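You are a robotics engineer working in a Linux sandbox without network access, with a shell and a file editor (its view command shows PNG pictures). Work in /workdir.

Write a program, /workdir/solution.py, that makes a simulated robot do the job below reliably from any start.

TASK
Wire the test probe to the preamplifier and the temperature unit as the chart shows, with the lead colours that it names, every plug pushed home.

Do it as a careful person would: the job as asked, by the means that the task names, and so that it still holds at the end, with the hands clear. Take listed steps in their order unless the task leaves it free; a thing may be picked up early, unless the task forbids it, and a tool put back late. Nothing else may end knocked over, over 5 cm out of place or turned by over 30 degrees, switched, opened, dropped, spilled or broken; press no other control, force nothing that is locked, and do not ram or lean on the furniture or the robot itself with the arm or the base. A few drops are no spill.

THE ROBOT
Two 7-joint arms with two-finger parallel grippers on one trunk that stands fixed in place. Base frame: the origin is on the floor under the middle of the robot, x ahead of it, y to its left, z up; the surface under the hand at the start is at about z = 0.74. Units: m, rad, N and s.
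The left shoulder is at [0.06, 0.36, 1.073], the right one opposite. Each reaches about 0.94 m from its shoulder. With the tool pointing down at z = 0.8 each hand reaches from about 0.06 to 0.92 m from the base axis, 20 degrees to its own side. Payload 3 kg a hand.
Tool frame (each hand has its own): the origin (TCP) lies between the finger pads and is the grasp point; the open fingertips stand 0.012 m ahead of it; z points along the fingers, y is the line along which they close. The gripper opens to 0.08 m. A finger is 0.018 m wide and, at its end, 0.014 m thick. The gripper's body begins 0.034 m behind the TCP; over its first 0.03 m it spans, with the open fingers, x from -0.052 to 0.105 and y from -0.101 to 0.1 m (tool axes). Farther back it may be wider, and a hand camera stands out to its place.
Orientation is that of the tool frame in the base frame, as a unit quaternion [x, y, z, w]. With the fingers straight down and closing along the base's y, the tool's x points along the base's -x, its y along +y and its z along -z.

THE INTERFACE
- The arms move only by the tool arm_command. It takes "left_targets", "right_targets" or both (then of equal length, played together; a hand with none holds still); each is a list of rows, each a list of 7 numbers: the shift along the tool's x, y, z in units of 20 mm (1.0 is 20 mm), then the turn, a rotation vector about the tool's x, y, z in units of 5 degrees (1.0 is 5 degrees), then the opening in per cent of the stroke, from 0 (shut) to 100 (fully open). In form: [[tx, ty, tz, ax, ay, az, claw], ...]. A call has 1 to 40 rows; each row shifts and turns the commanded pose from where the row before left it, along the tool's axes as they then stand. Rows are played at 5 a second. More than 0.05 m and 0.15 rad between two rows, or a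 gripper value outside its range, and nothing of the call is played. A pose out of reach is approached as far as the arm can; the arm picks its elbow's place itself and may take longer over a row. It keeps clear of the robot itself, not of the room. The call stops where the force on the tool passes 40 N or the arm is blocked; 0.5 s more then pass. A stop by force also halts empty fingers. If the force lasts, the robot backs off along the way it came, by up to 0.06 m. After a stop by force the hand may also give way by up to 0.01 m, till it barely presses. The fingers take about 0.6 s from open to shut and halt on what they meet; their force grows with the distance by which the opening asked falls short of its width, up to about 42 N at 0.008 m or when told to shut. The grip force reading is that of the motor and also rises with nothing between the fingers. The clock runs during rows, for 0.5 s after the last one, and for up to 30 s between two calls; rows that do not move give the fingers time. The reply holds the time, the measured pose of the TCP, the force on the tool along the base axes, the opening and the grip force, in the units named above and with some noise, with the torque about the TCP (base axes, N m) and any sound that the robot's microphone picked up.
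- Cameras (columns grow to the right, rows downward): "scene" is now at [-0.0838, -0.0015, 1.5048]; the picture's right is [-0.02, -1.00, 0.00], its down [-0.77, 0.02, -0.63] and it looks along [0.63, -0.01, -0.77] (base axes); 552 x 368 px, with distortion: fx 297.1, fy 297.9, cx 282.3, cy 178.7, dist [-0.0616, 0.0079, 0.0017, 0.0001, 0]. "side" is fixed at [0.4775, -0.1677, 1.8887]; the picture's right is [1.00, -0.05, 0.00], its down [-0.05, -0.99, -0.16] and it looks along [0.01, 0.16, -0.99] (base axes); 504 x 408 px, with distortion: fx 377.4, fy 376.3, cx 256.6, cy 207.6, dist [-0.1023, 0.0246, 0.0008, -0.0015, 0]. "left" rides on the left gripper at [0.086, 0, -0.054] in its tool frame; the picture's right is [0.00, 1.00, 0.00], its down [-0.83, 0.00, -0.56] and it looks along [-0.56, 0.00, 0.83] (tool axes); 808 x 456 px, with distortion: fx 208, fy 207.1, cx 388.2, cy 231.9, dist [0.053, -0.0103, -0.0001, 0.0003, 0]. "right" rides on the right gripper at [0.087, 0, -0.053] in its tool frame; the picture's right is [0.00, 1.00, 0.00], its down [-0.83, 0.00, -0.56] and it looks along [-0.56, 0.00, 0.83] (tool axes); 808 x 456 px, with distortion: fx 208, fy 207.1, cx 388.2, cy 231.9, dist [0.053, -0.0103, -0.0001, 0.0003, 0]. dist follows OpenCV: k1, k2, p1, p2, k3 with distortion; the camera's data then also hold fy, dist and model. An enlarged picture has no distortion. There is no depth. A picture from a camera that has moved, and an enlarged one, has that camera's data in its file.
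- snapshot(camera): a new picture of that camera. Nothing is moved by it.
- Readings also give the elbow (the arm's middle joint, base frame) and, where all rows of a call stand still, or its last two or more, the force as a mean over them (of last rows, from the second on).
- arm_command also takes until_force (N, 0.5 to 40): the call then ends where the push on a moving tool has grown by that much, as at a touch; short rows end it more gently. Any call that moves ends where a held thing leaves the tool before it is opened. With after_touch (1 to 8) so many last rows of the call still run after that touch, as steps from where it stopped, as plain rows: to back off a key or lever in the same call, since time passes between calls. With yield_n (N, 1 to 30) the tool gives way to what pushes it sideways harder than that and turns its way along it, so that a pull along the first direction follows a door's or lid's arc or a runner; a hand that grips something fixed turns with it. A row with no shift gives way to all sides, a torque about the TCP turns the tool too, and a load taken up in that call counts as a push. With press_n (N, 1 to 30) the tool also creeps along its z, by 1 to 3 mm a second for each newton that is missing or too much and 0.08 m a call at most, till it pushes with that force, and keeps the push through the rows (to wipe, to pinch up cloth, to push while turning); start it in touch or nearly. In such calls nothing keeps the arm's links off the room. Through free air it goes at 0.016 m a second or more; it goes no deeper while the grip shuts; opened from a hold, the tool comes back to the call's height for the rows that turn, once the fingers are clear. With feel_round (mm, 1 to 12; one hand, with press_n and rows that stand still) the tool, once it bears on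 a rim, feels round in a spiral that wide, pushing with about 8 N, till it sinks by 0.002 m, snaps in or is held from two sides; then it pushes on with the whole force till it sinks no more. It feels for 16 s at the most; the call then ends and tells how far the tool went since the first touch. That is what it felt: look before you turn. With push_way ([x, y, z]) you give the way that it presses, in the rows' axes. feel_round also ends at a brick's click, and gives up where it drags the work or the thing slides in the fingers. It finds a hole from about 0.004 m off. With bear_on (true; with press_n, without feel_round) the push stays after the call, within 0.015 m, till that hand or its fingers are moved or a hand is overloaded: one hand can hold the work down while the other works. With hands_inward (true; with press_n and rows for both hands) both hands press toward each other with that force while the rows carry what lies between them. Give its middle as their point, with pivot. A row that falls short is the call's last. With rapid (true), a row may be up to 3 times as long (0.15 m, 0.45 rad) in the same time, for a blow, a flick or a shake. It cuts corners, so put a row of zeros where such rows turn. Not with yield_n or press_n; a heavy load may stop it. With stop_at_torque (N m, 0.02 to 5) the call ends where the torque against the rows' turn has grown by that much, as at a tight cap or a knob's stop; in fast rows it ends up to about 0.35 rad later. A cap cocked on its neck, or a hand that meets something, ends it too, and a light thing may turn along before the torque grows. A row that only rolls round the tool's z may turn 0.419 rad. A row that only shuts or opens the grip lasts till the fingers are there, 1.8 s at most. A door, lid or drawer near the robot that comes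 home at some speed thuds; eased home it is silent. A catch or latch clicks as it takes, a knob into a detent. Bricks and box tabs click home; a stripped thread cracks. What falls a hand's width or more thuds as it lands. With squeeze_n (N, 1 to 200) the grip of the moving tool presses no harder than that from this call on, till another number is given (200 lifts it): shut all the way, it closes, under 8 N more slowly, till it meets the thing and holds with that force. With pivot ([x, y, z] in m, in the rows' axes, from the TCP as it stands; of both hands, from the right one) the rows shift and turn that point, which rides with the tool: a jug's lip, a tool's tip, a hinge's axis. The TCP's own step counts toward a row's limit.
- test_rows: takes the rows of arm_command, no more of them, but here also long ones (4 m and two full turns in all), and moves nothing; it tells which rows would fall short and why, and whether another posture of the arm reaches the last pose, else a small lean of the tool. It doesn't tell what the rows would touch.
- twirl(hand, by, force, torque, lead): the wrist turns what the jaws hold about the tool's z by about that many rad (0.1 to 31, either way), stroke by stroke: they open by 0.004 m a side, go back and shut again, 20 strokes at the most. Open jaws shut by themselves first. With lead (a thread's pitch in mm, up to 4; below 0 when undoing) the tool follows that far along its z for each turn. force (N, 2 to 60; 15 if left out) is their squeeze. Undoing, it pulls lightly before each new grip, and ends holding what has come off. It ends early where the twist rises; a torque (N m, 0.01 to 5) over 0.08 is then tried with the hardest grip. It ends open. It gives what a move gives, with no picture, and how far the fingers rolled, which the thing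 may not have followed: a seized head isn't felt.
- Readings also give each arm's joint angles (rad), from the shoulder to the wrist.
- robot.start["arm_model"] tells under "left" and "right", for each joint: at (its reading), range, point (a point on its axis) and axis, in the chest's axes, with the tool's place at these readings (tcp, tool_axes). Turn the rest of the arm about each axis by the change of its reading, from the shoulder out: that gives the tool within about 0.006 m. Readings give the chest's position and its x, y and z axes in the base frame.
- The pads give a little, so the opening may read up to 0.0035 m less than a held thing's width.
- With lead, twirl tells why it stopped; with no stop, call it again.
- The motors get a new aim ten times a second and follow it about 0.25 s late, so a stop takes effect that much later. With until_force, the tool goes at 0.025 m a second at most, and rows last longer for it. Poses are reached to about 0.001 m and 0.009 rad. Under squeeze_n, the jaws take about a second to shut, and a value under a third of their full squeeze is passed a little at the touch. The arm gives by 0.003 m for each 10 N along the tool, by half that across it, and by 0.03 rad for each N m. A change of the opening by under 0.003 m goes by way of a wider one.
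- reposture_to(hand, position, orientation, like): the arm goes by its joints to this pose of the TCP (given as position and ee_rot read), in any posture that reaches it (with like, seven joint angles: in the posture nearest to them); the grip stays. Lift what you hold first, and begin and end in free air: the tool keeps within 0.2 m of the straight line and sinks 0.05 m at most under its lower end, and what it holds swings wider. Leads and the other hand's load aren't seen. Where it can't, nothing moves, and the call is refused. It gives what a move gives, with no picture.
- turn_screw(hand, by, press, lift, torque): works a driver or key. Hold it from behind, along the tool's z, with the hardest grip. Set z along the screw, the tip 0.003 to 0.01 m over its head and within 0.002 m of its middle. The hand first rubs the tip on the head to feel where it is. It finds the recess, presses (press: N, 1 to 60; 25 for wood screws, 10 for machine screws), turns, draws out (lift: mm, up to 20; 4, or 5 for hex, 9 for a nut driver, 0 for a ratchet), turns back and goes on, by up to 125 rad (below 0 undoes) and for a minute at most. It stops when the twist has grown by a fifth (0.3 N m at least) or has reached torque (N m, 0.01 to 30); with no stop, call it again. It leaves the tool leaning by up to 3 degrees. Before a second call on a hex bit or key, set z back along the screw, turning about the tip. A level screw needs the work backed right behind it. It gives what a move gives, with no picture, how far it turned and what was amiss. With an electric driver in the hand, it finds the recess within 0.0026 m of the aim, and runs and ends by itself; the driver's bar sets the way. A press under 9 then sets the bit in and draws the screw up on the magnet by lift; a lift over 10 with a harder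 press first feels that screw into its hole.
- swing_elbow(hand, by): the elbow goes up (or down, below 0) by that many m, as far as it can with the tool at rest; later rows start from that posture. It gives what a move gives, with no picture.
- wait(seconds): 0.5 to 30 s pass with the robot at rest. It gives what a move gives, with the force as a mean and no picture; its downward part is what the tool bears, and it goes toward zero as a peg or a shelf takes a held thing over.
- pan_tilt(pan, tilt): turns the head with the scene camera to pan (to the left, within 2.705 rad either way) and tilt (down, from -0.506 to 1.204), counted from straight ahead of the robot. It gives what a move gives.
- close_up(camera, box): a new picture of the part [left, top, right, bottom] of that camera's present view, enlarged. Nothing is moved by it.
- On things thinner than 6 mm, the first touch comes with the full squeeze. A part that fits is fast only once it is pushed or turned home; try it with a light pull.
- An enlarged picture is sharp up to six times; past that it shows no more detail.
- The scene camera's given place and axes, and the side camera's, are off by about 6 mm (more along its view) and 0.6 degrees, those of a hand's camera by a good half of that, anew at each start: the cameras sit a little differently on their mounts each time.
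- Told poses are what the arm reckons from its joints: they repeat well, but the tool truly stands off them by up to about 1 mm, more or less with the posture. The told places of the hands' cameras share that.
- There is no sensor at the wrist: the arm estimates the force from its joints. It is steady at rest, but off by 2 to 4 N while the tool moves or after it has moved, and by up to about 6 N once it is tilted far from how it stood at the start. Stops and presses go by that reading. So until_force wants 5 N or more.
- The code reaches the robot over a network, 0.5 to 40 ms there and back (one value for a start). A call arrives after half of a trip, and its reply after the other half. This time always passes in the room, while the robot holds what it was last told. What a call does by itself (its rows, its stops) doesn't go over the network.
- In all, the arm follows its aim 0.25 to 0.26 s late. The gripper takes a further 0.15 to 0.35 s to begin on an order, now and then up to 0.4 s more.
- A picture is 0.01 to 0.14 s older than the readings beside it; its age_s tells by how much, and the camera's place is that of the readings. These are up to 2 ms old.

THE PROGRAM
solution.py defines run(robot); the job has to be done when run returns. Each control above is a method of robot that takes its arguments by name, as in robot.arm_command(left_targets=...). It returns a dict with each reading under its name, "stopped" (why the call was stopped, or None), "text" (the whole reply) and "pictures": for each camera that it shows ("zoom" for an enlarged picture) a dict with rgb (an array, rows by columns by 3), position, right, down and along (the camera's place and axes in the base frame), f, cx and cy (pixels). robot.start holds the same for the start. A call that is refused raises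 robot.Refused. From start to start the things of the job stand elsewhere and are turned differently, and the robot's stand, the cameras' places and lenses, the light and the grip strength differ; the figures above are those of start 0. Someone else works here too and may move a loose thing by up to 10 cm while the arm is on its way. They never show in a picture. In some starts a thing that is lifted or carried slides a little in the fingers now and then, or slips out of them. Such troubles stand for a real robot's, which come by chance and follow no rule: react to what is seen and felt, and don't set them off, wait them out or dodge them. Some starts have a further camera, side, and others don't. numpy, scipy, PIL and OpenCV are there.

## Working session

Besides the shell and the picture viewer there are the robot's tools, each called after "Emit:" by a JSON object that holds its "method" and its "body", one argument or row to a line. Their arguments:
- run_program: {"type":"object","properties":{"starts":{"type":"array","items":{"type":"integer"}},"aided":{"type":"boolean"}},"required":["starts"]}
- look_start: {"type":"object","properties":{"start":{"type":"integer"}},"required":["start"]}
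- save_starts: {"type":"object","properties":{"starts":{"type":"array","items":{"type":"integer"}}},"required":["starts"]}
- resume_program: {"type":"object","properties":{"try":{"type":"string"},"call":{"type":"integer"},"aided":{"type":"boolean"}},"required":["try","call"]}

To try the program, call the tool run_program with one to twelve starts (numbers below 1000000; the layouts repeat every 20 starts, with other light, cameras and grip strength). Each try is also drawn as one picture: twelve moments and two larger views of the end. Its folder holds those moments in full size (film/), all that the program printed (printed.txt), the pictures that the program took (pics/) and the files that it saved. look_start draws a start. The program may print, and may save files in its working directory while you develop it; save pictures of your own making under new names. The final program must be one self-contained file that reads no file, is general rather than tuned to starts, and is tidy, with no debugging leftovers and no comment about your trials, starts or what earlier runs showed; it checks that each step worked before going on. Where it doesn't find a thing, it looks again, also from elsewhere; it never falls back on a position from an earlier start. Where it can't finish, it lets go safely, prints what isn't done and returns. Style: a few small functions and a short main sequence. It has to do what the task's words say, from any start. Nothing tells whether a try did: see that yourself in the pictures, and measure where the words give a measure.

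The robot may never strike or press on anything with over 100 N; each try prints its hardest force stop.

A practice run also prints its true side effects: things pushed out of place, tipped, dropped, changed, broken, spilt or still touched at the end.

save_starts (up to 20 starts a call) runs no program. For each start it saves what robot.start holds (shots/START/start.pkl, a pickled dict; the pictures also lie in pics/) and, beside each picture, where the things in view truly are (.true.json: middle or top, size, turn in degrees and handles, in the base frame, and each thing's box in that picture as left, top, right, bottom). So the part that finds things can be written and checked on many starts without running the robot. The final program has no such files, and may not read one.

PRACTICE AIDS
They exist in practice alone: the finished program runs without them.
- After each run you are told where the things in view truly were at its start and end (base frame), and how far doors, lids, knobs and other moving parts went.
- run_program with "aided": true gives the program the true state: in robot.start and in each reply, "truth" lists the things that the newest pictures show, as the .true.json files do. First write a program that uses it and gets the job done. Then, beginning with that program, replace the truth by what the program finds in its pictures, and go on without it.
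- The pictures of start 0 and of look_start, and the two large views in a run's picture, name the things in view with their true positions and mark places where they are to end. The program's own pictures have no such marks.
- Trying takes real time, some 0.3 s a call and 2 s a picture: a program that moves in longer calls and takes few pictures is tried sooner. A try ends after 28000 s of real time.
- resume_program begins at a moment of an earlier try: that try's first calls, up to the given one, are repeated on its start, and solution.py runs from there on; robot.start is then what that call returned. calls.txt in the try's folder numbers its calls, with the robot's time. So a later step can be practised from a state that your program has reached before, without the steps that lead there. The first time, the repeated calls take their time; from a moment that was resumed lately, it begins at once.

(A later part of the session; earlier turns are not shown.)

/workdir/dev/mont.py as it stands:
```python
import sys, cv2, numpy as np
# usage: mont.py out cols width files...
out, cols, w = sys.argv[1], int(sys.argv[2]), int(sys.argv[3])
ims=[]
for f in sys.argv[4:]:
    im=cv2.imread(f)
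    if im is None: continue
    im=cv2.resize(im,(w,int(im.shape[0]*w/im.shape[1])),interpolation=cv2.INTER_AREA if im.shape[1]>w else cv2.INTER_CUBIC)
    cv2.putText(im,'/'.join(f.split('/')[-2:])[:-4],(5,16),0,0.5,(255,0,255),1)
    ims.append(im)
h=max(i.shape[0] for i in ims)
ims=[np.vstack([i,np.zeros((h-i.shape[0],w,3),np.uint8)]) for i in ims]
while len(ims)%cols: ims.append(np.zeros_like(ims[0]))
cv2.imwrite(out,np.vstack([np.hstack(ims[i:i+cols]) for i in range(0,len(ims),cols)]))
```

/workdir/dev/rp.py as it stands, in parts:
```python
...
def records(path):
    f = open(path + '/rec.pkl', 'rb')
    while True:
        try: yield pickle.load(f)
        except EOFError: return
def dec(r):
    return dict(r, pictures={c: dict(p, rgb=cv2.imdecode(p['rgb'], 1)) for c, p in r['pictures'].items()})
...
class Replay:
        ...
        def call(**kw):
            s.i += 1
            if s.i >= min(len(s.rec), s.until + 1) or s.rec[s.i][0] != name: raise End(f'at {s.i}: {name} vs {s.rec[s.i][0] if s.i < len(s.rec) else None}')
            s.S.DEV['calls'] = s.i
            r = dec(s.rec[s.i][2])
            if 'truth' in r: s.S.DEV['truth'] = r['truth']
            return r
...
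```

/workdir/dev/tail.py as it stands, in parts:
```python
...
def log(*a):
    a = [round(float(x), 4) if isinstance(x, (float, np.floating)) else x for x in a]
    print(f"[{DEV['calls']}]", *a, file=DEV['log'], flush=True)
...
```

```bash
cd /workdir; cat > dev/sm.sh <<'E'
#!/bin/bash
# sm.sh run [pattern]
for d in runs/$1_start${3:-*}; do echo "== $d $(tail -1 $d/printed.txt | cut -c1-150)"; grep -E "${2:-CHOOSE|SNAG|FELT|REDISCOVER|REPOSTURE|Error}" $d/log.txt | sed -E 's/ p-0.0 r0.0//g; s/0\.7480 //g' | cut -c1-${W:-200}; done
E
chmod +x dev/sm.sh; dev/sm.sh 015
```

```text
== runs/015_start0 wired 7 moves 10
[54] CHOOSE -0.0374 right Grasp red (0.5143 -0.0520 y-11.0) skew 0 clutter 0.0 (0.6437 -0.1686 0.7849 y5.5)
[105] CHOOSE -2.9108 right Grasp red (0.5355 -0.3462 y-49.7) skew 0 clutter 0.0 (0.6605 -0.2684 0.7850 y-15.1)
[153] CHOOSE 0.2499 left Grasp yellow (0.5007 0.0041 y-7.2) skew 0 clutter 0.0 (0.6205 0.1966 0.7857 y8.3)
[207] CHOOSE -2.9189 right Grasp yellow (0.5488 -0.0537 y-43.1) skew 0 clutter 0.0 (0.6387 -0.1198 0.7845 y5.3)
[255] CHOOSE 0.4092 left Grasp blue (0.4836 0.2957 y18.2) skew 0 clutter 0.0 (0.6279 0.1472 0.7852 y8.3)
[306] CHOOSE -2.94 left Grasp blue (0.5289 0.0444 y-16.7) skew 0 clutter 0.0 (0.6347 -0.0692 0.7847 y5.4)
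[354] CHOOSE 0.44 right Grasp green (0.5104 -0.2966 y-23.3) skew 0 clutter 0.0 (0.6304 -0.0174 0.7847 y5.9)
[406] CHOOSE -2.9682 left Grasp green (0.5459 0.0654 y22.6) skew 0 clutter 0.0 (0.6346 0.0984 0.7857 y8.3)
[443] SNAG the left arm did not arrive (out of reach)
[459] CHOOSE 2.0541 right CableGrasp green (0.4189 -0.0240 0.7422 y-65.0) skew 0.0 clutter 0.0 None
[474] SNAG2 the left arm found no way (it found no way there; nothing moved)
== runs/015_start1 wired 7 moves 20
[54] CHOOSE 0.1448 left Grasp red (0.4992 0.1837 y-0.1) skew 0 clutter 0.0 (0.6350 -0.0587 0.7852 y0.4)
[106] CHOOSE -3.0306 right Grasp red (0.4745 -0.1181 y-24.1) skew 0 clutter 0.0 (0.6276 -0.1820 0.7857 y-13.5)
[154] CHOOSE 0.5179 left Grasp blue (0.4694 0.1424 y8.7) skew 0 clutter 0.0 (0.6315 0.2610 0.7844 y1.7)
[205] CHOOSE -2.6886 left Grasp blue (0.5561 0.1343 y-59.9) skew 30 clutter 0.0 (0.6339 0.0416 0.7837 y0.4)
[253] CHOOSE 0.7001 right Grasp green (0.5379 -0.3159 y1.1) skew 0 clutter 0.0 (0.6342 0.0908 0.7842 y0.2)
[301] CHOOSE -2.4512 left Grasp green (0.4065 0.3905 y90.2) skew 0 clutter 0.0 (0.6325 0.2109 0.7837 y1.6)
[352] CHOOSE 0.5534 left Grasp yellow (0.5086 -0.2197 y-41.7) skew 0 clutter 0.0 (0.6291 0.3100 0.7846 y1.7)
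[404] CHOOSE -1.7947 left Grasp yellow (0.5194 0.0580 y-39.1) skew -15 clutter 0.034 (0.6336 -0.0109 0.7857 y0.2)
[472] CHOOSE 1.656 left CableGrasp green (0.4301 0.1931 0.7422 y35.0) skew 0.0 clutter 0.0 None
[480] SNAG the left arm did not arrive (stopped in row 5 (left hand): the force on the tool changed by as much as was asked; the commanded pose now lies on the row's line, as far along as the tool got
[496] CHOOSE -1.9892 left Grasp green (0.5919 0.1871 y12.0) skew 0 clutter 0.0 (0.6344 0.0905 0.7854 y0.3)
[560] SNAG the plug did not go in
[576] CHOOSE -1.3604 left Grasp green (0.4404 -0.0083 y-54.6) skew 15 clutter 0.0 (0.6349 0.0908 0.7851 y0.4)
[579] SNAG the plug is no longer there
[591] CHOOSE 0.1397 left Grasp green (0.4396 -0.0095 y-54.7) skew 15 clutter 0.0 (0.6349 0.0908 0.7851 y0.4)
[594] SNAG the plug is no longer there
[606] CHOOSE 1.6399 left Grasp green (0.4393 -0.0102 y-54.3) skew 15 clutter 0.0 (0.6349 0.0908 0.7851 y0.4)
[609] SNAG the plug is no longer there
[621] CHOOSE 2.6496 left CableGrasp green (0.5231 0.0632 0.7422 y5.0) skew 0.0 clutter 0.0031 None
[627] SNAG something is in the way of the fingers
[639] CHOOSE 3.2099 left CableGrasp green (0.4201 0.0232 0.7422 y-65.0) skew 0.0 clutter 0.0 None
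[662] CHOOSE 1.3273 left Grasp green (0.5936 0.0911 y20.0) skew -30 clutter 0.0 (0.6349 0.0908 0.7851 y0.4)
[667] SNAG there is no room for the hand
[679] CHOOSE 2.8265 left Grasp green (0.5925 0.0931 y20.3) skew -30 clutter 0.0 (0.6349 0.0908 0.7851 y0.4)
[684] SNAG there is no room for the hand
[696] CHOOSE 4.327 left Grasp green (0.5936 0.0923 y19.7) skew -30 clutter 0.0 (0.6349 0.0908 0.7851 y0.4)
[701] SNAG there is no room for the hand
[713] CHOOSE 5.438 left CableGrasp green (0.5121 0.0182 0.7422 y40.0) skew 0.0 clutter 0.0 None
[736] CHOOSE 2.9729 left Grasp green (0.4140 0.0235 y-20.0) skew 0 clutter 0.0 (0.6349 0.0908 0.7851 y0.4)
== runs/015_start2 wired 7 moves 10
[54] CHOOSE 0.0301 right Grasp red (0.4982 -0.0894 y-9.7) skew 0 clutter 0.0 (0.5987 -0.2129 0.7851 y-7.8)
[104] CHOOSE -3.0471 right Grasp red (0.4876 -0.1229 y21.8) skew 0 clutter 0.0 (0.5931 -0.0859 0.7852 y-1.3)
[151] CHOOSE 0.4024 right Grasp yellow (0.5226 -0.1631 y18.4) skew 0 clutter 0.0 (0.5949 -0.0360 0.7847 y-1.1)
[202] CHOOSE -3.0577 left Grasp yellow (0.4954 0.1118 y33.1) skew 0 clutter 0.0 (0.5660 0.2555 0.7858 y9.1)
[317] CHOOSE 2.8132 left Grasp blue (0.4343 0.1785 y-6.1) skew 30 clutter 0.0833 (0.5741 0.2059 0.7859 y9.2)
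[328] SNAG the left arm did not arrive (stopped in row 1 (left hand): the force on the tool changed by as much as was asked; the commanded pose now lies on the row's line, as far along as the tool got
[344] CHOOSE 0.9537 left Grasp blue (0.4799 0.1229 y4.8) skew 0 clutter 0.0 (0.5741 0.2059 0.7859 y9.2)
[395] CHOOSE -2.3412 left Grasp blue (0.4750 0.0719 y-57.1) skew 15 clutter 0.0 (0.5955 0.0138 0.7850 y-1.1)
[457] CHOOSE 2.4788 right CableGrasp green (0.3631 -0.3243 0.7422 y-25.0) skew 0.0 clutter 0.0 None
[485] CHOOSE 1.1428 right Grasp green (0.4695 -0.1476 y4.9) skew 0 clutter 0.0 (0.5822 0.1562 0.7851 y9.2)
[527] SNAG2 the left arm found no way (it found no way there; nothing moved)
== runs/015_start3 wired 8 moves 10
[54] CHOOSE 0.2299 right Grasp red (0.4433 -0.0179 y15.9) skew 0 clutter 0.0 (0.5838 -0.1140 0.7853 y1.2)
[106] CHOOSE -2.9962 right Grasp red (0.4799 -0.0298 y17.4) skew 0 clutter 0.0 (0.5889 0.0064 0.7852 y0.2)
[153] CHOOSE 0.5518 left Grasp yellow (0.5049 0.0772 y16.8) skew 0 clutter 0.0 (0.5753 0.3578 0.7853 y1.3)
[205] CHOOSE -2.9745 left Grasp yellow (0.4893 0.1208 y-45.0) skew 0 clutter 0.0 (0.5899 0.0558 0.7849 y0.9)
[254] CHOOSE 1.2208 left Grasp green (0.4713 -0.2433 y26.5) skew -30 clutter 0.0 (0.5777 0.2578 0.7853 y1.3)
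[265] SNAG the left arm did not arrive (stopped in row 6 (left hand): the force on the tool changed by as much as was asked; the commanded pose now lies on the row's line, as far along as the tool got
[281] CHOOSE 1.4824 left Grasp green (0.4143 -0.1234 y36.3) skew 0 clutter 0.0062 (0.5777 0.2578 0.7853 y1.3)
[329] CHOOSE -2.4263 left Grasp green (0.4886 0.1683 y-32.0) skew 15 clutter 0.0 (0.5883 0.1565 0.7853 y0.2)
[377] CHOOSE 2.5457 left CableGrasp blue (0.3761 0.4083 0.7422 y25.0) skew 0.0 clutter 0.0 None
[403] CHOOSE 1.2473 left Grasp blue (0.4620 0.1855 y-16.9) skew 15 clutter 0.0 (0.5778 0.3075 0.7854 y1.4)
[454] CHOOSE -1.6131 left Grasp blue (0.4482 -0.0012 y-50.5) skew 30 clutter 0.0247 (0.5877 0.1064 0.7849 y0.2)
```

```bash
cd /workdir && sed -n '/^\[43[5-9]\]/,/^\[460\]/p' runs/015_start0/log.txt | grep -v cand | sed -E 's/left_mean.*//' | cut -c1-330 | head -30; echo; sed -n '/^\[51[0-9]\]/,$p' runs/015_start2/log.txt | grep -v cand | sed -E 's/left_mean.*//' | cut -c1-330 | tail -22; python3 dev/mont.py v/m.jpg 3 552 runs/015_start0/film/1*.png runs/015_start2/film/11*.png  $(ls runs/015_start0/pics/*_zoom.png | tail -n 4) $(ls runs/015_start2/pics/*_zoom.png | tail -n 2)
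```

```text
[435]    t=626.6 l (0.6055 0.0945 0.7920 y11.8 p23.0 r-10.8) err=[-9.5  0.9 -1.7] F=[-10.1  -8.3   0.5] w=0.0146 q=[-2.5, -0.6, 2.9, 2.2, -0.7, -0.1, 1.3]  
[435] push 4.4 9.8 [-6.8  0.9] 
[436]    t=627.7 l (0.6056 0.0945 0.7920 y11.8 p23.0 r-10.8) err=[-10.5   1.5  -1.8] F=[-10.2  -8.1   0.5] w=0.0146 q=[-2.5, -0.6, 2.9, 2.2, -0.7, -0.1, 1.3]  
[436] push 4.3 9.9 [-6.5  0.9] 
[437]    t=628.9 l (0.6060 0.0943 0.7918 y12.0 p23.4 r-10.4) err=[-11.2   1.8  -2.1] F=[-10.9  -5.3   0.2] w=0.0146 q=[-2.5, -0.6, 2.9, 2.2, -0.6, -0.1, 1.3]  
[437] push 3.9 10.1 [-3.7  0.6] 
[438]    t=630.0 l (0.6083 0.0945 0.7916 y12.2 p23.4 r-10.4) err=[-9.9  2.2 -2.4] F=[-10.   -6.4  -0.6] w=0.0146 q=[-2.5, -0.6, 2.9, 2.2, -0.6, -0.1, 1.3]  
[438] push 1.6 9.4 [-4.9 -0.2] 
[439]    t=631.1 l (0.6083 0.0945 0.7916 y12.2 p23.4 r-10.4) err=[-11.    2.5  -2.3] F=[-10.1  -6.7  -0.4] w=0.0146 q=[-2.5, -0.6, 2.9, 2.2, -0.6, -0.1, 1.3]  
[439] push 1.6 9.6 [-5.2  0. ] 
[440]    t=632.2 l (0.6104 0.0947 0.7917 y12.1 p23.5 r-10.5) err=[-10.    3.1  -2.2] F=[-10.1  -6.    0.8] w=0.0146 q=[-2.5, -0.6, 2.9, 2.2, -0.6, -0.1, 1.3]  
[440] push -0.5 9.4 [-4.5  1.2] snap
[441]    t=633.3 l (0.6104 0.0947 0.7917 y12.1 p23.5 r-10.5) err=[-11.    3.4  -2.4] F=[-10.   -5.9   0.7] w=0.0146 q=[-2.5, -0.6, 2.9, 2.2, -0.6, -0.1, 1.3]  
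[441] push -0.5 9.3 [-4.4  1.1] 
[442]    t=634.4 l (0.6104 0.0947 0.7917 y12.1 p23.5 r-10.5) err=[-12.1   3.7  -2.5] F=[-11.   -6.4   0.9] w=0.0146 q=[-2.5, -0.6, 2.9, 2.2, -0.6, -0.1, 1.3]  
[442] push -0.5 10.4 [-4.7  1.3] 
[443]    t=635.1 l (0.6104 0.0947 0.7917 y12.1 p23.6 r-10.5) err=[-9.   4.1 -2.5] F=[-4.9 -7.3 -0.7] w=0.0146 q=[-2.5, -0.6, 2.9, 2.2, -0.6, -0.1, 1.3]  stops so far=1, the hardest at 40 N
[443] SNAG the left arm did not arrive (out of reach)
[444]    t=636.2 l (0.6094 0.0952 0.7952 y12.2 p23.5 r-10.4) err=[0. 0. 0.] F=[-1.  -0.9 -2. ] w=0.0146 q=[-2.5, -0.6, 2.9, 2.2, -0.6, -0.1, 1.3] stopped in row 1 (left hand): the force on the tool changed by as much as was asked; the commanded pose now lies on the row's line, as far along as the tool got stops so far=1, the har
[444] PLACE green (0.4739 0.2025 0.7480 y0.0 p-0.0 r0.0) 0.7302
[445]    t=637.4 l (0.6085 0.0956 0.7952 y12.1 p23.6 r-10.4) err=[0. 0. 0.] F=[-0.4 -1.8 -1. ] w=0.0146 q=[-2.5, -0.6, 2.9, 2.2, -0.6, -0.1, 1.3] stopped in row 1 (left hand): the force on the tool changed by as much as was asked; the commanded pose now lies on the row's line, as far along as the tool got stops so far=1, the har
[446]    t=638.5 l (0.6078 0.0953 0.7943 y12.1 p23.7 r-10.7) err=[0. 0. 0.] F=[-0.4 -0.2 -1.9] w=0.0146 q=[-2.5, -0.6, 2.9, 2.2, -0.6, -0.1, 1.3] stopped in row 1 (left hand): the force on the tool changed by as much as was asked; the commanded pose now lies on the row's line, as far along as the tool got stops so far=1, the har
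[447]    t=639.6 l (0.6074 0.0950 0.7929 y12.2 p23.4 r-10.5) err=[0. 0. 0.] F=[-1.5 -1.  -3.3] w=0.0146 q=[-2.5, -0.6, 2.9, 2.2, -0.6, -0.1, 1.3] stopped in row 3 (left hand): the force on the tool changed by as much as was asked; the commanded pose now lies on the row's line, as far along as the tool got stops so far=1, the har
[448]    t=641.1 l (0.6074 0.0951 0.7938 y12.2 p23.4 r-10.5) err=[0.  0.1 0.9] F=[-0.9 -0.2 -0.2] w=0.0265 q=[-2.5, -0.6, 2.9, 2.2, -0.6, -0.1, 1.3]  
[449]    t=642.6 l (0.5973 0.0973 0.8732 y12.2 p23.4 r-10.5) err=[ 0.4 -0.1  1.2] F=[-0.5  0.2 -1.9] w=0.0265 q=[-2.4, -0.4, 2.9, 2.3, -0.2, 0.0, 0.8]  stops so far=1, the hardest at 40 N
[451]    t=644.1 l (0.4843 0.1352 1.0012 y-0.1 p-7.8 r0.1) err=[0.4 0.2 1.2] F=[ 0.1 -0.1 -1. ] w=0.0799 q=[-2.1, 0.1, 2.6, 2.3, 0.0, 1.0, 0.5]  stops so far=1, the hardest at 40 N
[454]    t=646.0 r (0.4805 -0.2856 1.0009 y-0.7 p-8.4 r-0.4) err=[-3.4 -0.6  0.9] F=[-0.5  0.1  0.4] w=0.0796 q=[1.2, -0.4, -1.0, 2.4, -0.3, 1.1, 0.4]  stops so far=1, the hardest at 40 N
[455] SURVEY  34
[457]    t=648.6 l (0.4201 0.4494 1.1020 y0.0 p-0.0 r0.0) err=[ 0.1 -0.6  2. ] F=[-0.3 -0.7  0.1] w=0.0799 q=[-2.4, 0.9, 2.4, 2.5, -0.6, 1.4, 0.3]  stops so far=1, the hardest at 40 N
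[458] PLACE green (0.5339 0.0675 0.7480 y0.0 p-0.0 r0.0) 0.8626

[513]    t=668.1 r (0.5527 0.1519 0.7920 y9.3 p22.7 r0.1) err=[-4.7 -0.8  0.4] F=[-7.  -5.   1.1] w=0.0148 q=[1.8, 1.4, -1.2, 1.6, 1.4, 0.8, 0.1]  
[513] push 6.4 8.0 [-2.6  1.5] 
[514]    t=669.2 r (0.5542 0.1522 0.7918 y9.2 p23.0 r-0.0) err=[-4.2 -0.4  0.1] F=[-6.5 -4.   1.7] w=0.0148 q=[1.8, 1.4, -1.2, 1.6, 1.4, 0.8, 0.1]  
[514] push 4.9 7.4 [-1.7  2.1] 
[515]    t=670.3 r (0.5556 0.1523 0.7921 y9.4 p22.9 r-0.0) err=[-3.8 -0.3  0.1] F=[-6.1 -3.  -0.5] w=0.0148 q=[1.8, 1.4, -1.2, 1.6, 1.4, 0.8, 0.1]  
[515] push 3.5 6.8 [-0.8 -0.1] snap
[516]    t=671.4 r (0.5569 0.1529 0.7920 y9.4 p22.9 r-0.0) err=[-3.5  0.1  0. ] F=[-5.7 -3.1 -0.1] w=0.0148 q=[1.8, 1.4, -1.2, 1.6, 1.4, 0.8, 0.1]  
[516] push 2.1 6.4 [-1.   0.3] 
[517]    t=672.5 r (0.5569 0.1529 0.7920 y9.4 p22.9 r-0.0) err=[-4.5 -0.   0. ] F=[-5.9 -3.1  0. ] w=0.0148 q=[1.8, 1.4, -1.2, 1.6, 1.4, 0.8, 0.1]  
[517] push 2.1 6.6 [-0.9  0.4] 
[518]    t=673.6 r (0.5572 0.1530 0.7920 y9.3 p22.8 r-0.1) err=[-5.2 -0.1  0. ] F=[-8.4 -4.3  0. ] w=0.0148 q=[1.8, 1.4, -1.2, 1.6, 1.4, 0.8, 0.1]  
[518] push 1.8 9.3 [-1.7  0.4] 
[519]    t=674.7 r (0.5572 0.1530 0.7920 y9.3 p22.8 r-0.1) err=[-6.2 -0.3  0. ] F=[-11.   -4.1  -0.9] w=0.0148 q=[1.8, 1.4, -1.2, 1.6, 1.4, 0.8, 0.1]  
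[519] push 1.8 11.8 [-1.1 -0.5] 
[520]    t=675.4 r (0.5572 0.1529 0.7919 y9.2 p22.9 r-0.0) err=[-2.7  0.2 -0.1] F=[-4.9 -2.4 -1.3] w=0.0148 q=[1.8, 1.4, -1.2, 1.6, 1.4, 0.8, 0.1]  stops so far=1, the hardest at 40 N
[521]    t=677.1 r (0.5572 0.1530 0.7919 y9.3 p22.9 r-0.1) err=[-2.7  0.3 -0.1] F=[ 1. -1. -1.] w=0.0259 q=[1.8, 1.4, -1.2, 1.6, 1.4, 0.8, 0.1]  
[522]    t=678.6 r (0.5492 0.1509 0.8727 y9.2 p22.9 r-0.0) err=[-1.  -0.2  0.7] F=[0.7 0.2 0.5] w=0.0259 q=[1.9, 1.3, -1.3, 1.7, 1.3, 0.8, 0.1]  stops so far=1, the hardest at 40 N
[524]    t=679.5 r (0.5091 0.1435 0.9035 y9.2 p22.9 r0.1) err=[-0.6 -1.2  0.4] F=[ 0.6  0.2 -1.1] w=0.0259 q=[2.0, 1.2, -1.3, 1.9, 1.3, 0.9, 0.1]  stops so far=1, the hardest at 40 N
[525] align 19 16 16 rms 0.1345 (0.5712 0.2307 0.7851 y9.3 p-0.0 r0.0)
[525] SEATED green (-0.0024 -0.0004 0.0011 y-0.4 p-3.4 r0.0) 0.2989 T[-2.6  0.2 -0.1] y-0 tilt90
[527] SNAG2 the left arm found no way (it found no way there; nothing moved)
[527] cpu 47.5741
```

View /workdir/v/m.jpg

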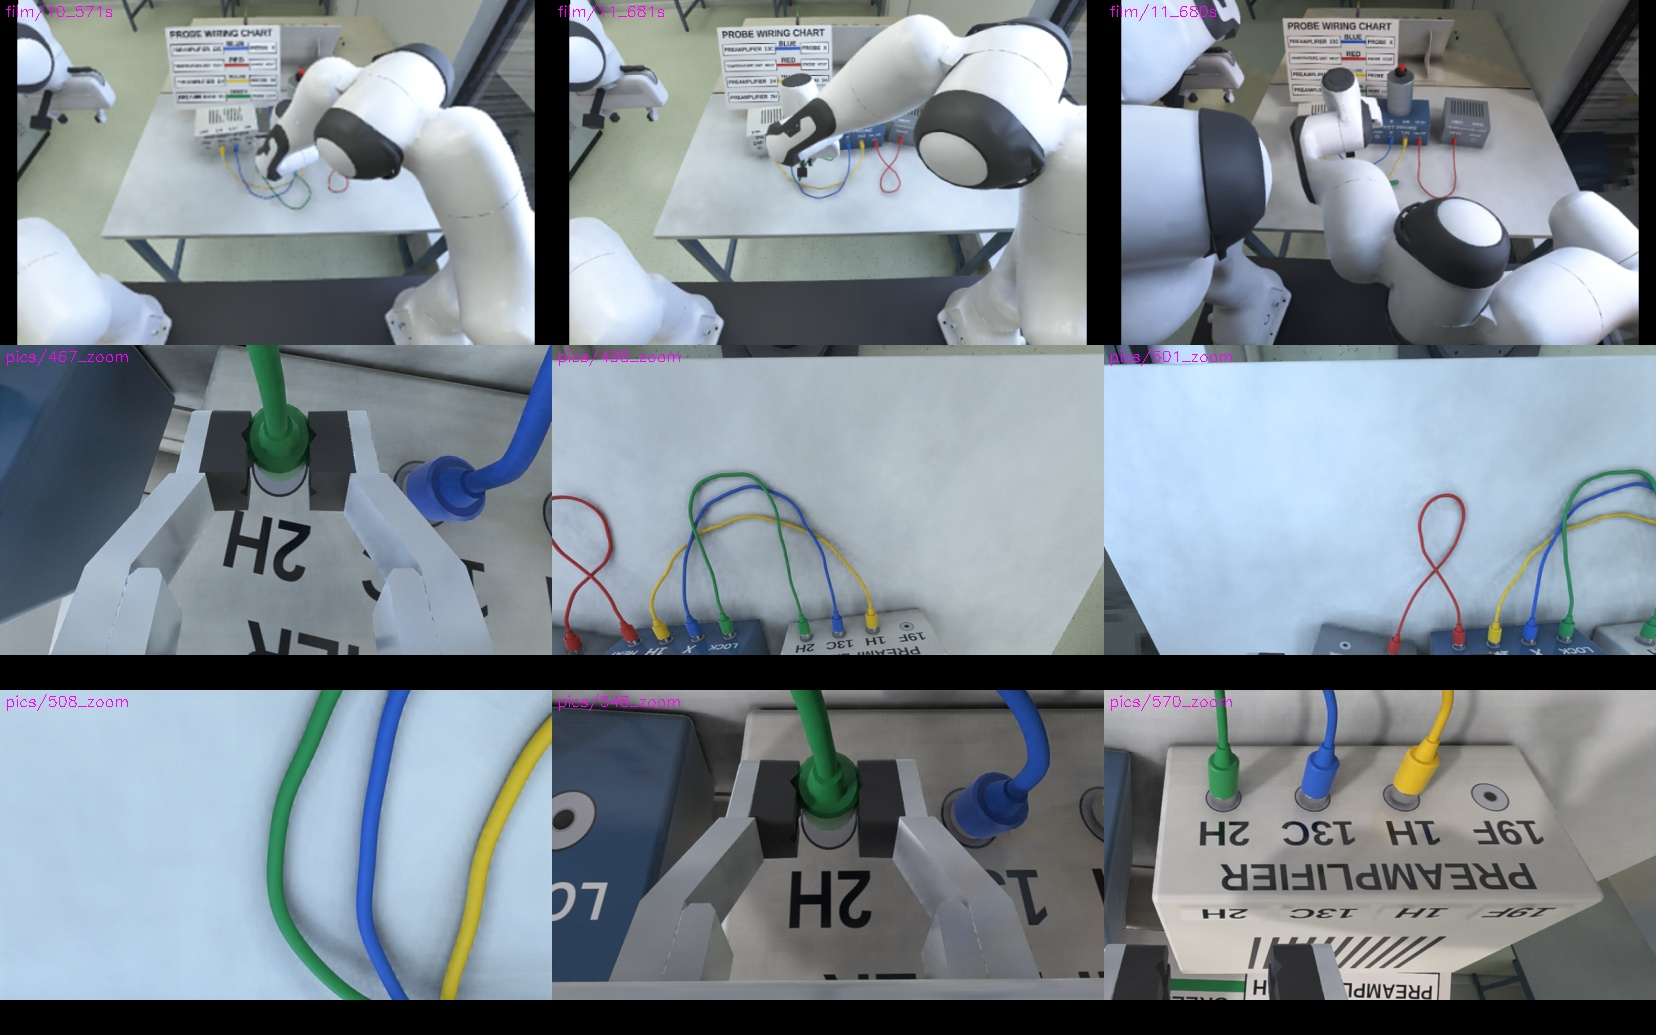

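```bash
cd /workdir && for s in 0 2; do grep -B7 -A2 -m1 "stops so far" runs/015_start$s/log.txt | sed -E 's/left_mean.*//' | cut -c1-400; echo; done; grep -E "^\[[0-9]+\]    t=[0-9.]+ l" runs/015_start0/log.txt | awk '{match($0,/q=\[[^]]*\]/); q=substr($0,RSTART,RLENGTH); split(q,a,/[\[,]/); if ((a[2]-p)^2>0.3) print $1,$4,$5,$6,$7,$8,q; p=a[2]}'
```

```text
[309] cand blue (0.5312 0.0438 0.7480 y-16.2 p-0.0 r0.0) 0.4085
[310]    t=451.8 l (0.5204 0.0447 0.8023 y-16.6 p22.7 r0.2) err=[-1.2 -1.9  2.3] F=[ 0.  -0.3  0.2] w=0.0496 q=[-2.2, -0.5, 2.9, 2.4, 0.4, -0.1, 0.1]  
[311] MEASURE (0.5303 0.0439 0.7490 y-16.2 p-3.0 r0.0) 0.4026 clutter 0.0 T[ 0.9 -0.7 -0.9] y-1 tilt89
[311] FLAT (0.5314 0.0436 0.7480 y-16.3 p-0.0 r0.0) 0.3925 T[-0.2 -0.7  0. ] y-1 tilt89
[312]    t=453.6 l (0.5209 0.0449 0.7767 y-16.1 p23.1 r0.1) err=[-0.9 -1.5  1.9] F=[-0.6  0.8  1.6] w=0.0235 q=[-2.2, -0.6, 2.9, 2.4, 0.2, -0.2, 0.3]  
[313]    t=454.3 l (0.5214 0.0456 0.7743 y-16.6 p23.0 r0.1) err=[-1.3 -2.4  1.4] F=[-1.2  1.2  1.3] w=0.0235 q=[-2.2, -0.6, 2.9, 2.4, 0.1, -0.2, 0.3]  
[314]    t=456.0 l (0.5223 0.0449 0.7551 y-16.5 p23.1 r-0.0) err=[-0.4 -3.1  2.2] F=[-1.9  1.2  4.2] w=0.0235 q=[-2.2, -0.7, 2.9, 2.3, 0.0, -0.2, 0.4]  
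[315]    t=457.1 l (0.5223 0.0449 0.7552 y-16.8 p22.9 r0.5) err=[0. 0. 0.] F=[-0.9  1.7  0. ] w=0.0146 q=[-2.2, -0.7, 2.9, 2.3, 0.0, -0.2, 0.4] stopped in row 1 (left hand): the force on the tool passed its limit at 40 N (the readings are from after the stop); the commanded pose is now the measured one 
[316]    t=462.2 l (0.5219 0.0457 0.8715 y-16.8 p22.8 r0.6) err=[-0.4  0.8 -0.5] F=[-0.3 -0.4 -0.9] w=0.0146 q=[-2.0, -0.3, 2.7, 2.4, 0.0, 0.0, 0.4]  stops so far=1, the hardest at 40 N
[317]    t=468.0 l (0.5596 -0.0759 0.9031 y5.0 p23.0 r0.0) err=[-0.5  0.4  0.4] F=[-1.9  2.5 -1.7] w=0.0146 q=[-1.7, -0.6, 2.5, 2.0, 0.1, 0.4, 0.9]  stops so far=1, the hardest at 40 N

[487]    t=603.6 r (0.4573 -0.1479 0.8723 y5.3 p23.2 r-0.2) err=[-2.2  0.5  0.3] F=[ 1.3 -0.2 -0.6] w=0.05 q=[2.2, 1.0, -1.4, 2.6, 1.7, 0.6, -0.6]  
[488] cand green (0.4696 -0.1467 0.7480 y4.2 p-0.0 r0.0) 0.3412
[489]    t=607.1 r (0.4576 -0.1473 0.7993 y4.8 p23.2 r-0.2) err=[-2.   0.1 -0.7] F=[ 1.7 -0.3 -1.1] w=0.05 q=[2.0, 1.1, -1.1, 2.5, 1.9, 0.6, -0.7]  
[490] MEASURE (0.4696 -0.1466 0.7479 y4.4 p-0.9 r-0.0) 0.3454 clutter 0.0 T[-1.6  0.7  0.1] y1 tilt90
[490] FLAT (0.4695 -0.1466 0.7480 y4.2 p-0.0 r0.0) 0.3444 T[-1.5  0.7  0. ] y1 tilt90
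[491]    t=609.0 r (0.4578 -0.1472 0.7746 y4.2 p23.2 r-0.2) err=[-1.7  0.1 -0.2] F=[2.  0.1 0.6] w=0.023 q=[2.0, 1.1, -1.1, 2.5, 2.0, 0.6, -0.7]  
[492]    t=609.7 r (0.4592 -0.1468 0.7748 y4.6 p22.7 r0.4) err=[-2.1  0.6 -0.2] F=[ 0.6 -0.9 -0.5] w=0.023 q=[2.0, 1.1, -1.1, 2.5, 2.0, 0.6, -0.7]  
[493]    t=611.7 r (0.4589 -0.1468 0.7550 y4.6 p22.7 r0.4) err=[0. 0. 0.] F=[ 0.8 -0.7 -0.4] w=0.023 q=[2.0, 1.2, -1.0, 2.5, 2.0, 0.6, -0.8] stopped in row 6 (right hand): the force on the tool passed its limit at 40 N (the readings are from after the stop); the commanded pose is now the measured one stops so far=1, the hardest at 40 N stopped in row 6 (right hand)=the force on the tool passed its
[494]    t=613.2 r (0.4589 -0.1469 0.7550 y4.6 p22.7 r0.4) err=[ 0.  -0.1  0. ] F=[ 0.9 -0.7 -1.4] w=0.0148 q=[2.0, 1.2, -1.0, 2.5, 2.0, 0.6, -0.8]  
[495]    t=618.4 r (0.4584 -0.1473 0.8720 y4.6 p22.7 r0.4) err=[-0.5 -0.5  0. ] F=[ 0.7 -1.7 -1.3] w=0.0148 q=[2.2, 0.9, -1.4, 2.6, 1.6, 0.6, -0.6]  stops so far=1, the hardest at 40 N

[259] (0.4740 0.2910 0.8014 y17.8 p22.8 q=[-0.9, 0.4, 0.9, 2.6, -1.9, 0.4, 2.1]
[352] (0.4190 0.4515 1.0993 y-0.1 p0.0 q=[-2.4, 0.8, 2.4, 2.5, -0.6, 1.3, 0.3]
[421] (0.5888 0.0918 0.7913 y12.7 p22.7 q=[-2.4, -0.6, 2.9, 2.3, -0.4, -0.1, 1.1]
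```

```bash
cd /workdir && W=230 dev/sm.sh 015 "PLACE|TOP|LAID|CHOOSE.* -[123]\.[0-9]+ " | grep -A3 -B1 TOP | grep -v "^--" | cut -c1-130 | head -90
```

```text
[53] PLACE red (0.5341 -0.3672 y0.0) 0.7264
[65] TOP (0.450 -0.041 0.814 y176 t4) (0.516 -0.050 1.263 y0 t91)
[67] LAID (0.538 -0.360 0.756 y167 t52) (0.585 -0.367 1.146 y0 t91)
[105] CHOOSE -2.9108 right Grasp red (0.5355 -0.3462 y-49.7) skew 0 clutter 0.0 (0.6605 -0.2684 0.7850 y-15.1)
[152] PLACE yellow (0.5341 -0.0825 y0.0) 0.7723
[164] TOP (0.501 0.005 1.263 y0 t90) (0.434 -0.016 0.815 y-170 t5)
[166] LAID (0.584 -0.084 1.144 y0 t90) (0.550 -0.080 0.756 y-157 t54)
[207] CHOOSE -2.9189 right Grasp yellow (0.5488 -0.0537 y-43.1) skew 0 clutter 0.0 (0.6387 -0.1198 0.7845 y5.3)
[254] PLACE blue (0.5343 0.0225 y0.0) 0.8032
[266] TOP (0.485 0.291 1.264 y0 t90) (0.429 0.266 0.816 y-169 t6)
[268] LAID (0.584 0.020 1.145 y0 t90) (0.533 0.024 0.757 y-159 t51)
[306] CHOOSE -2.94 left Grasp blue (0.5289 0.0444 y-16.7) skew 0 clutter 0.0 (0.6347 -0.0692 0.7847 y5.4)
[353] PLACE green (0.5338 0.0675 y0.0) 0.8984
[365] TOP (0.441 -0.275 0.813 y178 t8) (0.511 -0.293 1.263 y-1 t90)
[367] LAID (0.542 0.079 0.754 y161 t60) (0.585 0.068 1.143 y0 t94)
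[406] CHOOSE -2.9682 left Grasp green (0.5459 0.0654 y22.6) skew 0 clutter 0.0 (0.6346 0.0984 0.7857 y8.3)
[444] PLACE green (0.4739 0.2025 y0.0) 0.7302
[53] PLACE red (0.4694 -0.1310 y0.0) 1.3226
[65] TOP (0.500 0.184 1.262 y0 t90) (0.433 0.181 0.813 y-176 t3)
[67] LAID (0.518 -0.131 1.144 y0 t94) (0.476 -0.135 0.755 y-163 t55)
[106] CHOOSE -3.0306 right Grasp red (0.4745 -0.1181 y-24.1) skew 0 clutter 0.0 (0.6276 -0.1820 0.7857 y-13.5)
[153] PLACE blue (0.5283 0.0782 y0.0) 0.7168
[165] TOP (0.395 0.175 0.817 y170 t6) (0.467 0.141 1.263 y-1 t90)
[167] LAID (0.538 0.092 0.756 y167 t53) (0.575 0.078 1.144 y-1 t90)
[205] CHOOSE -2.6886 left Grasp blue (0.5561 0.1343 y-59.9) skew 30 clutter 0.0 (0.6339 0.0416 0.7837 y0.4)
[252] PLACE green (0.4483 0.2282 y0.0) 1.0425
[264] TOP (0.495 -0.259 0.812 y168 t10) (0.539 -0.318 1.261 y0 t96)
[266] LAID (0.462 0.237 0.754 y150 t59) (0.499 0.226 1.144 y-1 t97)
[301] CHOOSE -2.4512 left Grasp green (0.4065 0.3905 y90.2) skew 0 clutter 0.0 (0.6325 0.2109 0.7837 y1.6)
[347] PLACE yellow (0.4483 0.2432 y0.0) 1.6856
[351] PLACE yellow (0.5083 0.0332 y0.0) 1.1376
[363] TOP (0.435 -0.208 0.817 y9 t1) (0.506 -0.214 1.262 y-180 t90)
[365] LAID (0.519 0.043 0.758 y26 t48) (0.553 0.033 1.143 y-180 t90)
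[404] CHOOSE -1.7947 left Grasp yellow (0.5194 0.0580 y-39.1) skew -15 clutter 0.034 (0.6336 -0.0109 0.7857 y0.2)
[471] PLACE green (0.4491 0.0187 y0.0) 0.8669
[53] PLACE red (0.4800 -0.1026 y0.0) 0.6799
[65] TOP (0.426 -0.092 0.815 y173 t3) (0.498 -0.087 1.263 y0 t90)
[67] LAID (0.489 -0.102 0.756 y168 t52) (0.530 -0.102 1.145 y0 t90)
[104] CHOOSE -3.0471 right Grasp red (0.4876 -0.1229 y21.8) skew 0 clutter 0.0 (0.5931 -0.0859 0.7852 y-1.3)
[150] PLACE yellow (0.4800 0.1075 y0.0) 0.852
[162] TOP (0.453 -0.118 0.816 y170 t7) (0.521 -0.166 1.263 y0 t91)
[164] LAID (0.493 0.131 0.755 y171 t55) (0.528 0.108 1.144 y0 t91)
[202] CHOOSE -3.0577 left Grasp yellow (0.4954 0.1118 y33.1) skew 0 clutter 0.0 (0.5660 0.2555 0.7858 y9.1)
[250] PLACE blue (0.4800 0.1225 y0.0) 0.7654
[343] PLACE blue (0.5000 0.0775 y0.0) 0.7012
[355] TOP (0.417 0.143 0.816 y176 t6) (0.478 0.121 1.264 y0 t90)
[357] LAID (0.485 0.070 0.757 y172 t51) (0.548 0.076 1.145 y0 t90)
[395] CHOOSE -2.3412 left Grasp blue (0.4750 0.0719 y-57.1) skew 15 clutter 0.0 (0.5955 0.0138 0.7850 y-1.1)
[447] PLACE green (0.4001 -0.0275 y0.0) 0.9825
[456] PLACE green (0.4001 -0.0275 y0.0) 1.0445
[466] TOP (0.325 -0.321 0.843 y79 t2) (0.416 -0.329 1.256 y108 t77)
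[468] LAID (0.426 -0.042 0.761 y79 t33) (0.493 -0.032 1.135 y92 t76)
[482] PLACE green (0.4001 0.2425 y0.0) 1.0672
[484] PLACE green (0.4001 -0.0275 y0.0) 0.9471
[496] TOP (0.398 -0.166 0.814 y157 t4) (0.470 -0.150 1.263 y0 t90)
[498] LAID (0.413 -0.013 0.756 y151 t53) (0.449 -0.028 1.144 y0 t90)
== runs/015_start3 wired 8 moves 10
[53] PLACE red (0.4859 0.0110 y0.0) 0.7222
[65] TOP (0.375 0.012 0.816 y171 t6) (0.442 -0.020 1.264 y0 t90)
[67] LAID (0.483 -0.006 0.756 y150 t53) (0.534 0.012 1.143 y0 t90)
[106] CHOOSE -2.9962 right Grasp red (0.4799 -0.0298 y17.4) skew 0 clutter 0.0 (0.5889 0.0064 0.7852 y0.2)
[152] PLACE yellow (0.4859 0.0859 y0.0) 0.6726
[164] TOP (0.505 0.074 1.264 y0 t90) (0.413 0.096 0.816 y-180 t2)
[166] LAID (0.535 0.085 1.144 y0 t90) (0.485 0.098 0.756 y-156 t53)
[205] CHOOSE -2.9745 left Grasp yellow (0.4893 0.1208 y-45.0) skew 0 clutter 0.0 (0.5899 0.0558 0.7849 y0.9)
[253] PLACE green (0.4859 0.1759 y0.0) 0.6176
[280] PLACE green (0.4859 0.1759 y0.0) 0.6176
[292] TOP (0.416 -0.129 1.263 y1 t93) (0.338 -0.128 0.812 y-167 t2)
[294] LAID (0.535 0.176 1.143 y1 t93) (0.489 0.151 0.756 y-175 t54)
[329] CHOOSE -2.4263 left Grasp green (0.4886 0.1683 y-32.0) skew 15 clutter 0.0 (0.5883 0.1565 0.7853 y0.2)
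[376] PLACE blue (0.4671 0.2059 y0.0) 0.8503
[376] PLACE blue (0.4671 -0.0491 y0.0) 0.8893
[386] TOP (0.429 0.416 1.233 y-39 t51) (0.303 0.424 0.852 y-112 t4)
[388] LAID (0.559 -0.044 1.111 y-40 t51) (0.491 -0.063 0.759 y-120 t42)
[402] PLACE blue (0.4071 0.0709 y0.0) 0.8607
[414] TOP (0.464 0.187 1.262 y-1 t95) (0.432 0.057 0.832 y-155 t24)
[416] LAID (0.458 0.071 1.143 y-1 t95) (0.441 0.003 0.754 y-167 t60)
[454] CHOOSE -1.6131 left Grasp blue (0.4482 -0.0012 y-50.5) skew 30 clutter 0.0247 (0.5877 0.1064 0.7849 y0.2)
```

```bash
cd /workdir && grep -E "SEATED" runs/015_start1/log.txt | sed -n 5,17p | cut -c1-140; sed -n '/^\[472\]/,/^\[481\]/p' runs/015_start1/log.txt | sed -E 's/left_mean.*//; s/q=\[[^]]*\]//' | cut -c1-170; grep -B4 "SNAG the left" runs/015_start[23]/log.txt -h | sed -E 's/left_mean.*//; s/q=\[[^]]*\]//' | cut -c1-170; sed -n '/^\[496\]/,/^\[560\]/p' runs/015_start1/log.txt | grep -E "MEAS|FLAT|SIGHT|push|STANCE" | cut -c1-170 | awk 'NR<8 || NR%3==0'; sed -n '/^\[576\]/,/^\[579\]/p' runs/015_start1/log.txt | cut -c1-150
```

```text
[291] SEATED green (-0.0051 -0.0003 0.0008 y-0.4 p-2.8 r0.0) 0.3255 T[-0.3  0.9 -2.7] y-1 tilt94
[338] SEATED green (-0.0034 0.0005 0.0009 y-0.7 p-2.8 r-0.0) 0.2962 T[ 0.9 -0.6 -0.6] y-1 tilt93
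[394] SEATED yellow (-0.0026 -0.0003 0.0022 y0.3 p-6.6 r-0.0) 0.3961 T[ 0.2 -0.7  0.9] y-180 tilt89
[445] SEATED yellow (-0.0030 0.0001 0.0018 y-0.0 p-5.6 r-0.0) 0.4526 T[ 0.9 -0.1  0. ] y180 tilt90
[450] SEATED green (-0.0032 0.0010 0.0009 y-3.9 p-3.0 r0.1) 0.2959 T[ 0.1 -0.6 -1. ] y-1 tilt92
[450] SEATED yellow (-0.0025 -0.0006 0.0019 y1.1 p-5.7 r0.0) 0.3991 T[ 1.1 -0.6 -0. ] y-180 tilt89
[450] SEATED blue (-0.0025 0.0001 0.0015 y-0.9 p-4.8 r0.0) 0.3718 T[ 0.6 -0.6 -0. ] y0 tilt90
[455] SEATED green (-0.0050 -0.0011 0.0012 y3.3 p-3.7 r-0.0) 0.3059 T[-1.4 -0.4 -1.4] y-0 tilt92
[455] SEATED yellow (-0.0027 0.0001 0.0015 y-1.1 p-4.5 r-0.0) 0.4545 T[ 0.  -0.4 -0.4] y180 tilt90
[455] SEATED red (-0.0027 0.0008 0.0011 y-3.6 p-3.6 r0.1) 0.4413 T[-0.3 -0.4 -0.4] y-0 tilt91
[455] SEATED blue (-0.0019 0.0001 0.0006 y-0.7 p-1.9 r-0.0) 0.2886 T[ 0.3 -0.4 -0.4] y-1 tilt91
[460] SEATED red (-0.0042 -0.0002 0.0011 y0.3 p-3.7 r-0.1) 0.4814 T[-0.4  0.7 -0.1] y-0 tilt91
[774] SEATED green (-0.0020 -0.0002 0.0008 y0.4 p-3.1 r-0.1) 0.3168 T[-0.  -0.8  0.7] y-1 tilt90
[472] CHOOSE 1.656 left CableGrasp green (0.4301 0.1931 0.7422 y35.0 p-0.0 r0.0) skew 0.0 clutter 0.0 None
[474]    t=671.7 l (0.4253 0.1965 0.8721 y34.8 p0.1 r0.2) err=[-4.8  3.4  0.1] F=[-0.6 -0.1  1.7] w=0.0498   
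[475] CABLE (0.4261 0.1901 0.7422 y40.0 p-0.0 r0.0)
[476]    t=676.3 l (0.4213 0.1931 0.7732 y39.8 p0.3 r0.4) err=[-4.8  3.   0.7] F=[ 0.3 -0.8  1. ] w=0.0126   
[477]    t=677.0 l (0.4264 0.1899 0.7725 y39.8 p0.0 r0.1) err=[-4.4  2.8  0.7] F=[-1.3 -0.3  1.2] w=0.0126   
[478]    t=678.7 l (0.4263 0.1899 0.7525 y39.8 p0.0 r0.1) err=[-4.5  2.8  0.7] F=[0.5 1.1 0.6] w=0.0126   
[479]    t=680.2 l (0.4263 0.1899 0.7525 y40.2 p0.0 r0.1) err=[-4.5  2.8  0.7] F=[-0.1 -0.8  0.7] w=0.0034   
[480]    t=685.6 l (0.4287 0.1895 0.8639 y40.2 p-0.0 r0.0) err=[0. 0. 0.] F=[ 4.7  0.2 -2.2] w=0.0034  stopped in row 5 (left hand): the force on the tool changed by as m
[480] SNAG the left arm did not arrive (stopped in row 5 (left hand): the force on the tool changed by as much as was asked; the commanded pose now lies on the row's line
[481]    t=686.4 l (0.4290 0.1896 0.8715 y40.2 p0.1 r-0.1) err=[ 0.3  0.1 -0.5] F=[ 9.4 -0.8 -5.6] w=0.0034   
[325]    t=359.6 l (0.4254 0.1808 0.7550 y23.6 p23.0 r0.1) err=[-1.2 -0.7 -0. ] F=[ 0.9 -1.  -0.9] w=0.0349   
[326]    t=361.3 l (0.4254 0.1807 0.7550 y23.6 p23.0 r0.1) err=[-1.2 -0.8 -0. ] F=[ 0.9 -1.1 -1.1] w=0.0148   
[327]    t=366.5 l (0.4261 0.1814 0.8722 y23.6 p23.0 r0.1) err=[-0.5 -0.1  0.2] F=[ 2.2 -1.  -2.6] w=0.0148   
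[328]    t=368.7 l (0.4274 0.1823 0.9032 y21.9 p22.9 r0.0) err=[0. 0. 0.] F=[ 6.1 -0.2 -5.5] w=0.0148  stopped in row 1 (left hand): the force on the tool changed by as m
[328] SNAG the left arm did not arrive (stopped in row 1 (left hand): the force on the tool changed by as much as was asked; the commanded pose now lies on the row's line
--
[262]    t=350.0 l (0.4633 -0.2443 0.7551 y-5.1 p23.1 r-0.4) err=[ 0.7 -2.2  0.1] F=[ 0.8 -1.4  1.8] w=0.0347   
[263]    t=351.6 l (0.4633 -0.2442 0.7550 y-5.1 p23.1 r-0.4) err=[ 0.7 -2.1  0. ] F=[ 0.1 -1.5  0.4] w=0.0149   
[264]    t=356.8 l (0.4624 -0.2442 0.8721 y-5.1 p23.1 r-0.4) err=[-0.2 -2.1  0.1] F=[ 1.2 -0.4 -1.1] w=0.0149   
[265]    t=366.0 l (0.4640 -0.2462 1.0811 y-2.3 p23.2 r-0.1) err=[0. 0. 0.] F=[ 0.1 -1.9 -0.2] w=0.0149  stopped in row 6 (left hand): the force on the tool changed by as
[265] SNAG the left arm did not arrive (stopped in row 6 (left hand): the force on the tool changed by as much as was asked; the commanded pose now lies on the row's line
[501] MEASURE (0.5917 0.1867 0.7507 y9.9 p-10.9 r0.0) 0.3131 clutter 0.0 T[ 2.6 -0.1 -1.3] y0 tilt83
[510] STANCE (0.6099 0.0906 0.7919 y0.4 p23.0 r0.0) 0.0065
[512] SIGHT (0.0002 0.0000 0.0004 y-0.0 p20.5 r0.0) 0.2395 box False true in hand T[ 1.8 -0.6  1.6] y-1 tilt104
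[515] push 16.3 0.0 [0. 0.] 
[516] push 15.5 1.7 [0.7 1.5] 
[517] push 13.5 4.0 [0.5 1.8] 
[518] push 11.7 3.4 [1.4 2.3] 
[520] push 8.4 4.6 [0.6 1.9] 
[523] push 3.9 7.2 [ 0.1 -2.2] 
[526] push 2.6 11.9 [ 0.4 -2.3] 
[529] push -0.9 10.9 [ 0.8 -2.2] 
[532] push -3.6 10.9 [ 0.7 -2.4] 
[535] push -6.7 11.3 [ 2.6 -2.4] 
[538] push -12.0 6.5 [ 1.3 -1.4] 
[545] push 15.6 0.0 [0. 0.] 
[548] push 9.3 0.9 [-0.3  1.7] 
[551] push 3.3 1.5 [-0.2  2. ] 
[554] push -2.0 3.8 [-0.6  2.4] 
[557] push -8.5 2.1 [0.3 1.6] 
[576] CHOOSE -1.3604 left Grasp green (0.4404 -0.0083 0.7480 y-54.6 p-0.0 r0.0) skew 15 clutter 0.0 (0.6349 0.0908 0.7851 y0.4 p-0.0 r0.0)
[578]    t=810.3 l (0.4348 -0.0012 0.8719 y-39.5 p23.1 r-0.1) err=[-0.6 -0.1 -0.1] F=[-0.3  0.   0.6] w=0.0499 q=[-1.6, -0.3, 2.5, 2.5, 1.1, 0.1, -0.8
[579] cand green (0.4374 -0.0043 0.7480 y125.8 p-0.0 r0.0) 0.2569
```

```bash
cd /workdir && cat > dev/pic.py <<'E'
import sys; sys.path.insert(0,'dev')
from rp import *
# pic.py cols width run:call[,call...] ...   montage of the first picture at or after each call (negative: at or before)
cols,w=int(sys.argv[1]),int(sys.argv[2]); ims=[]
for a in sys.argv[3:]:
    run,calls=a.split(':'); run=run.replace('/','_start'); rec=list(records('runs/'+run))
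    for c in calls.split(','):
        i=abs(int(c)); st=-1 if c[0]=='-' else 1; i=min(i,len(rec)-1)
        while not rec[i][2]['pictures']: i+=st
        p=list(dec(rec[i][2])['pictures'].values())[0]['rgb']
        s=min(w/p.shape[1],w*0.565/p.shape[0]); p=cv2.resize(p,None,fx=s,fy=s,interpolation=cv2.INTER_AREA)[::-1,::-1]
        im=np.zeros((int(w*0.565)+2,w+2,3),np.uint8); im[:p.shape[0],:p.shape[1]]=p
        cv2.putText(im,f'{run[:3]}/{run[9:]}:{i}',(4,16),0,0.5,(255,0,255),1); ims.append(im)
while len(ims)%cols: ims.append(ims[0]*0)
cv2.imwrite('v/m.jpg',np.vstack([np.hstack(ims[i:i+cols]) for i in range(0,len(ims),cols)])[...,::-1])
E
python3 dev/pic.py 3 600 015/1:561,579,-660,-345 015/2:-317,318 015/3:-254,-377,-400
```

```text
(no output)
```

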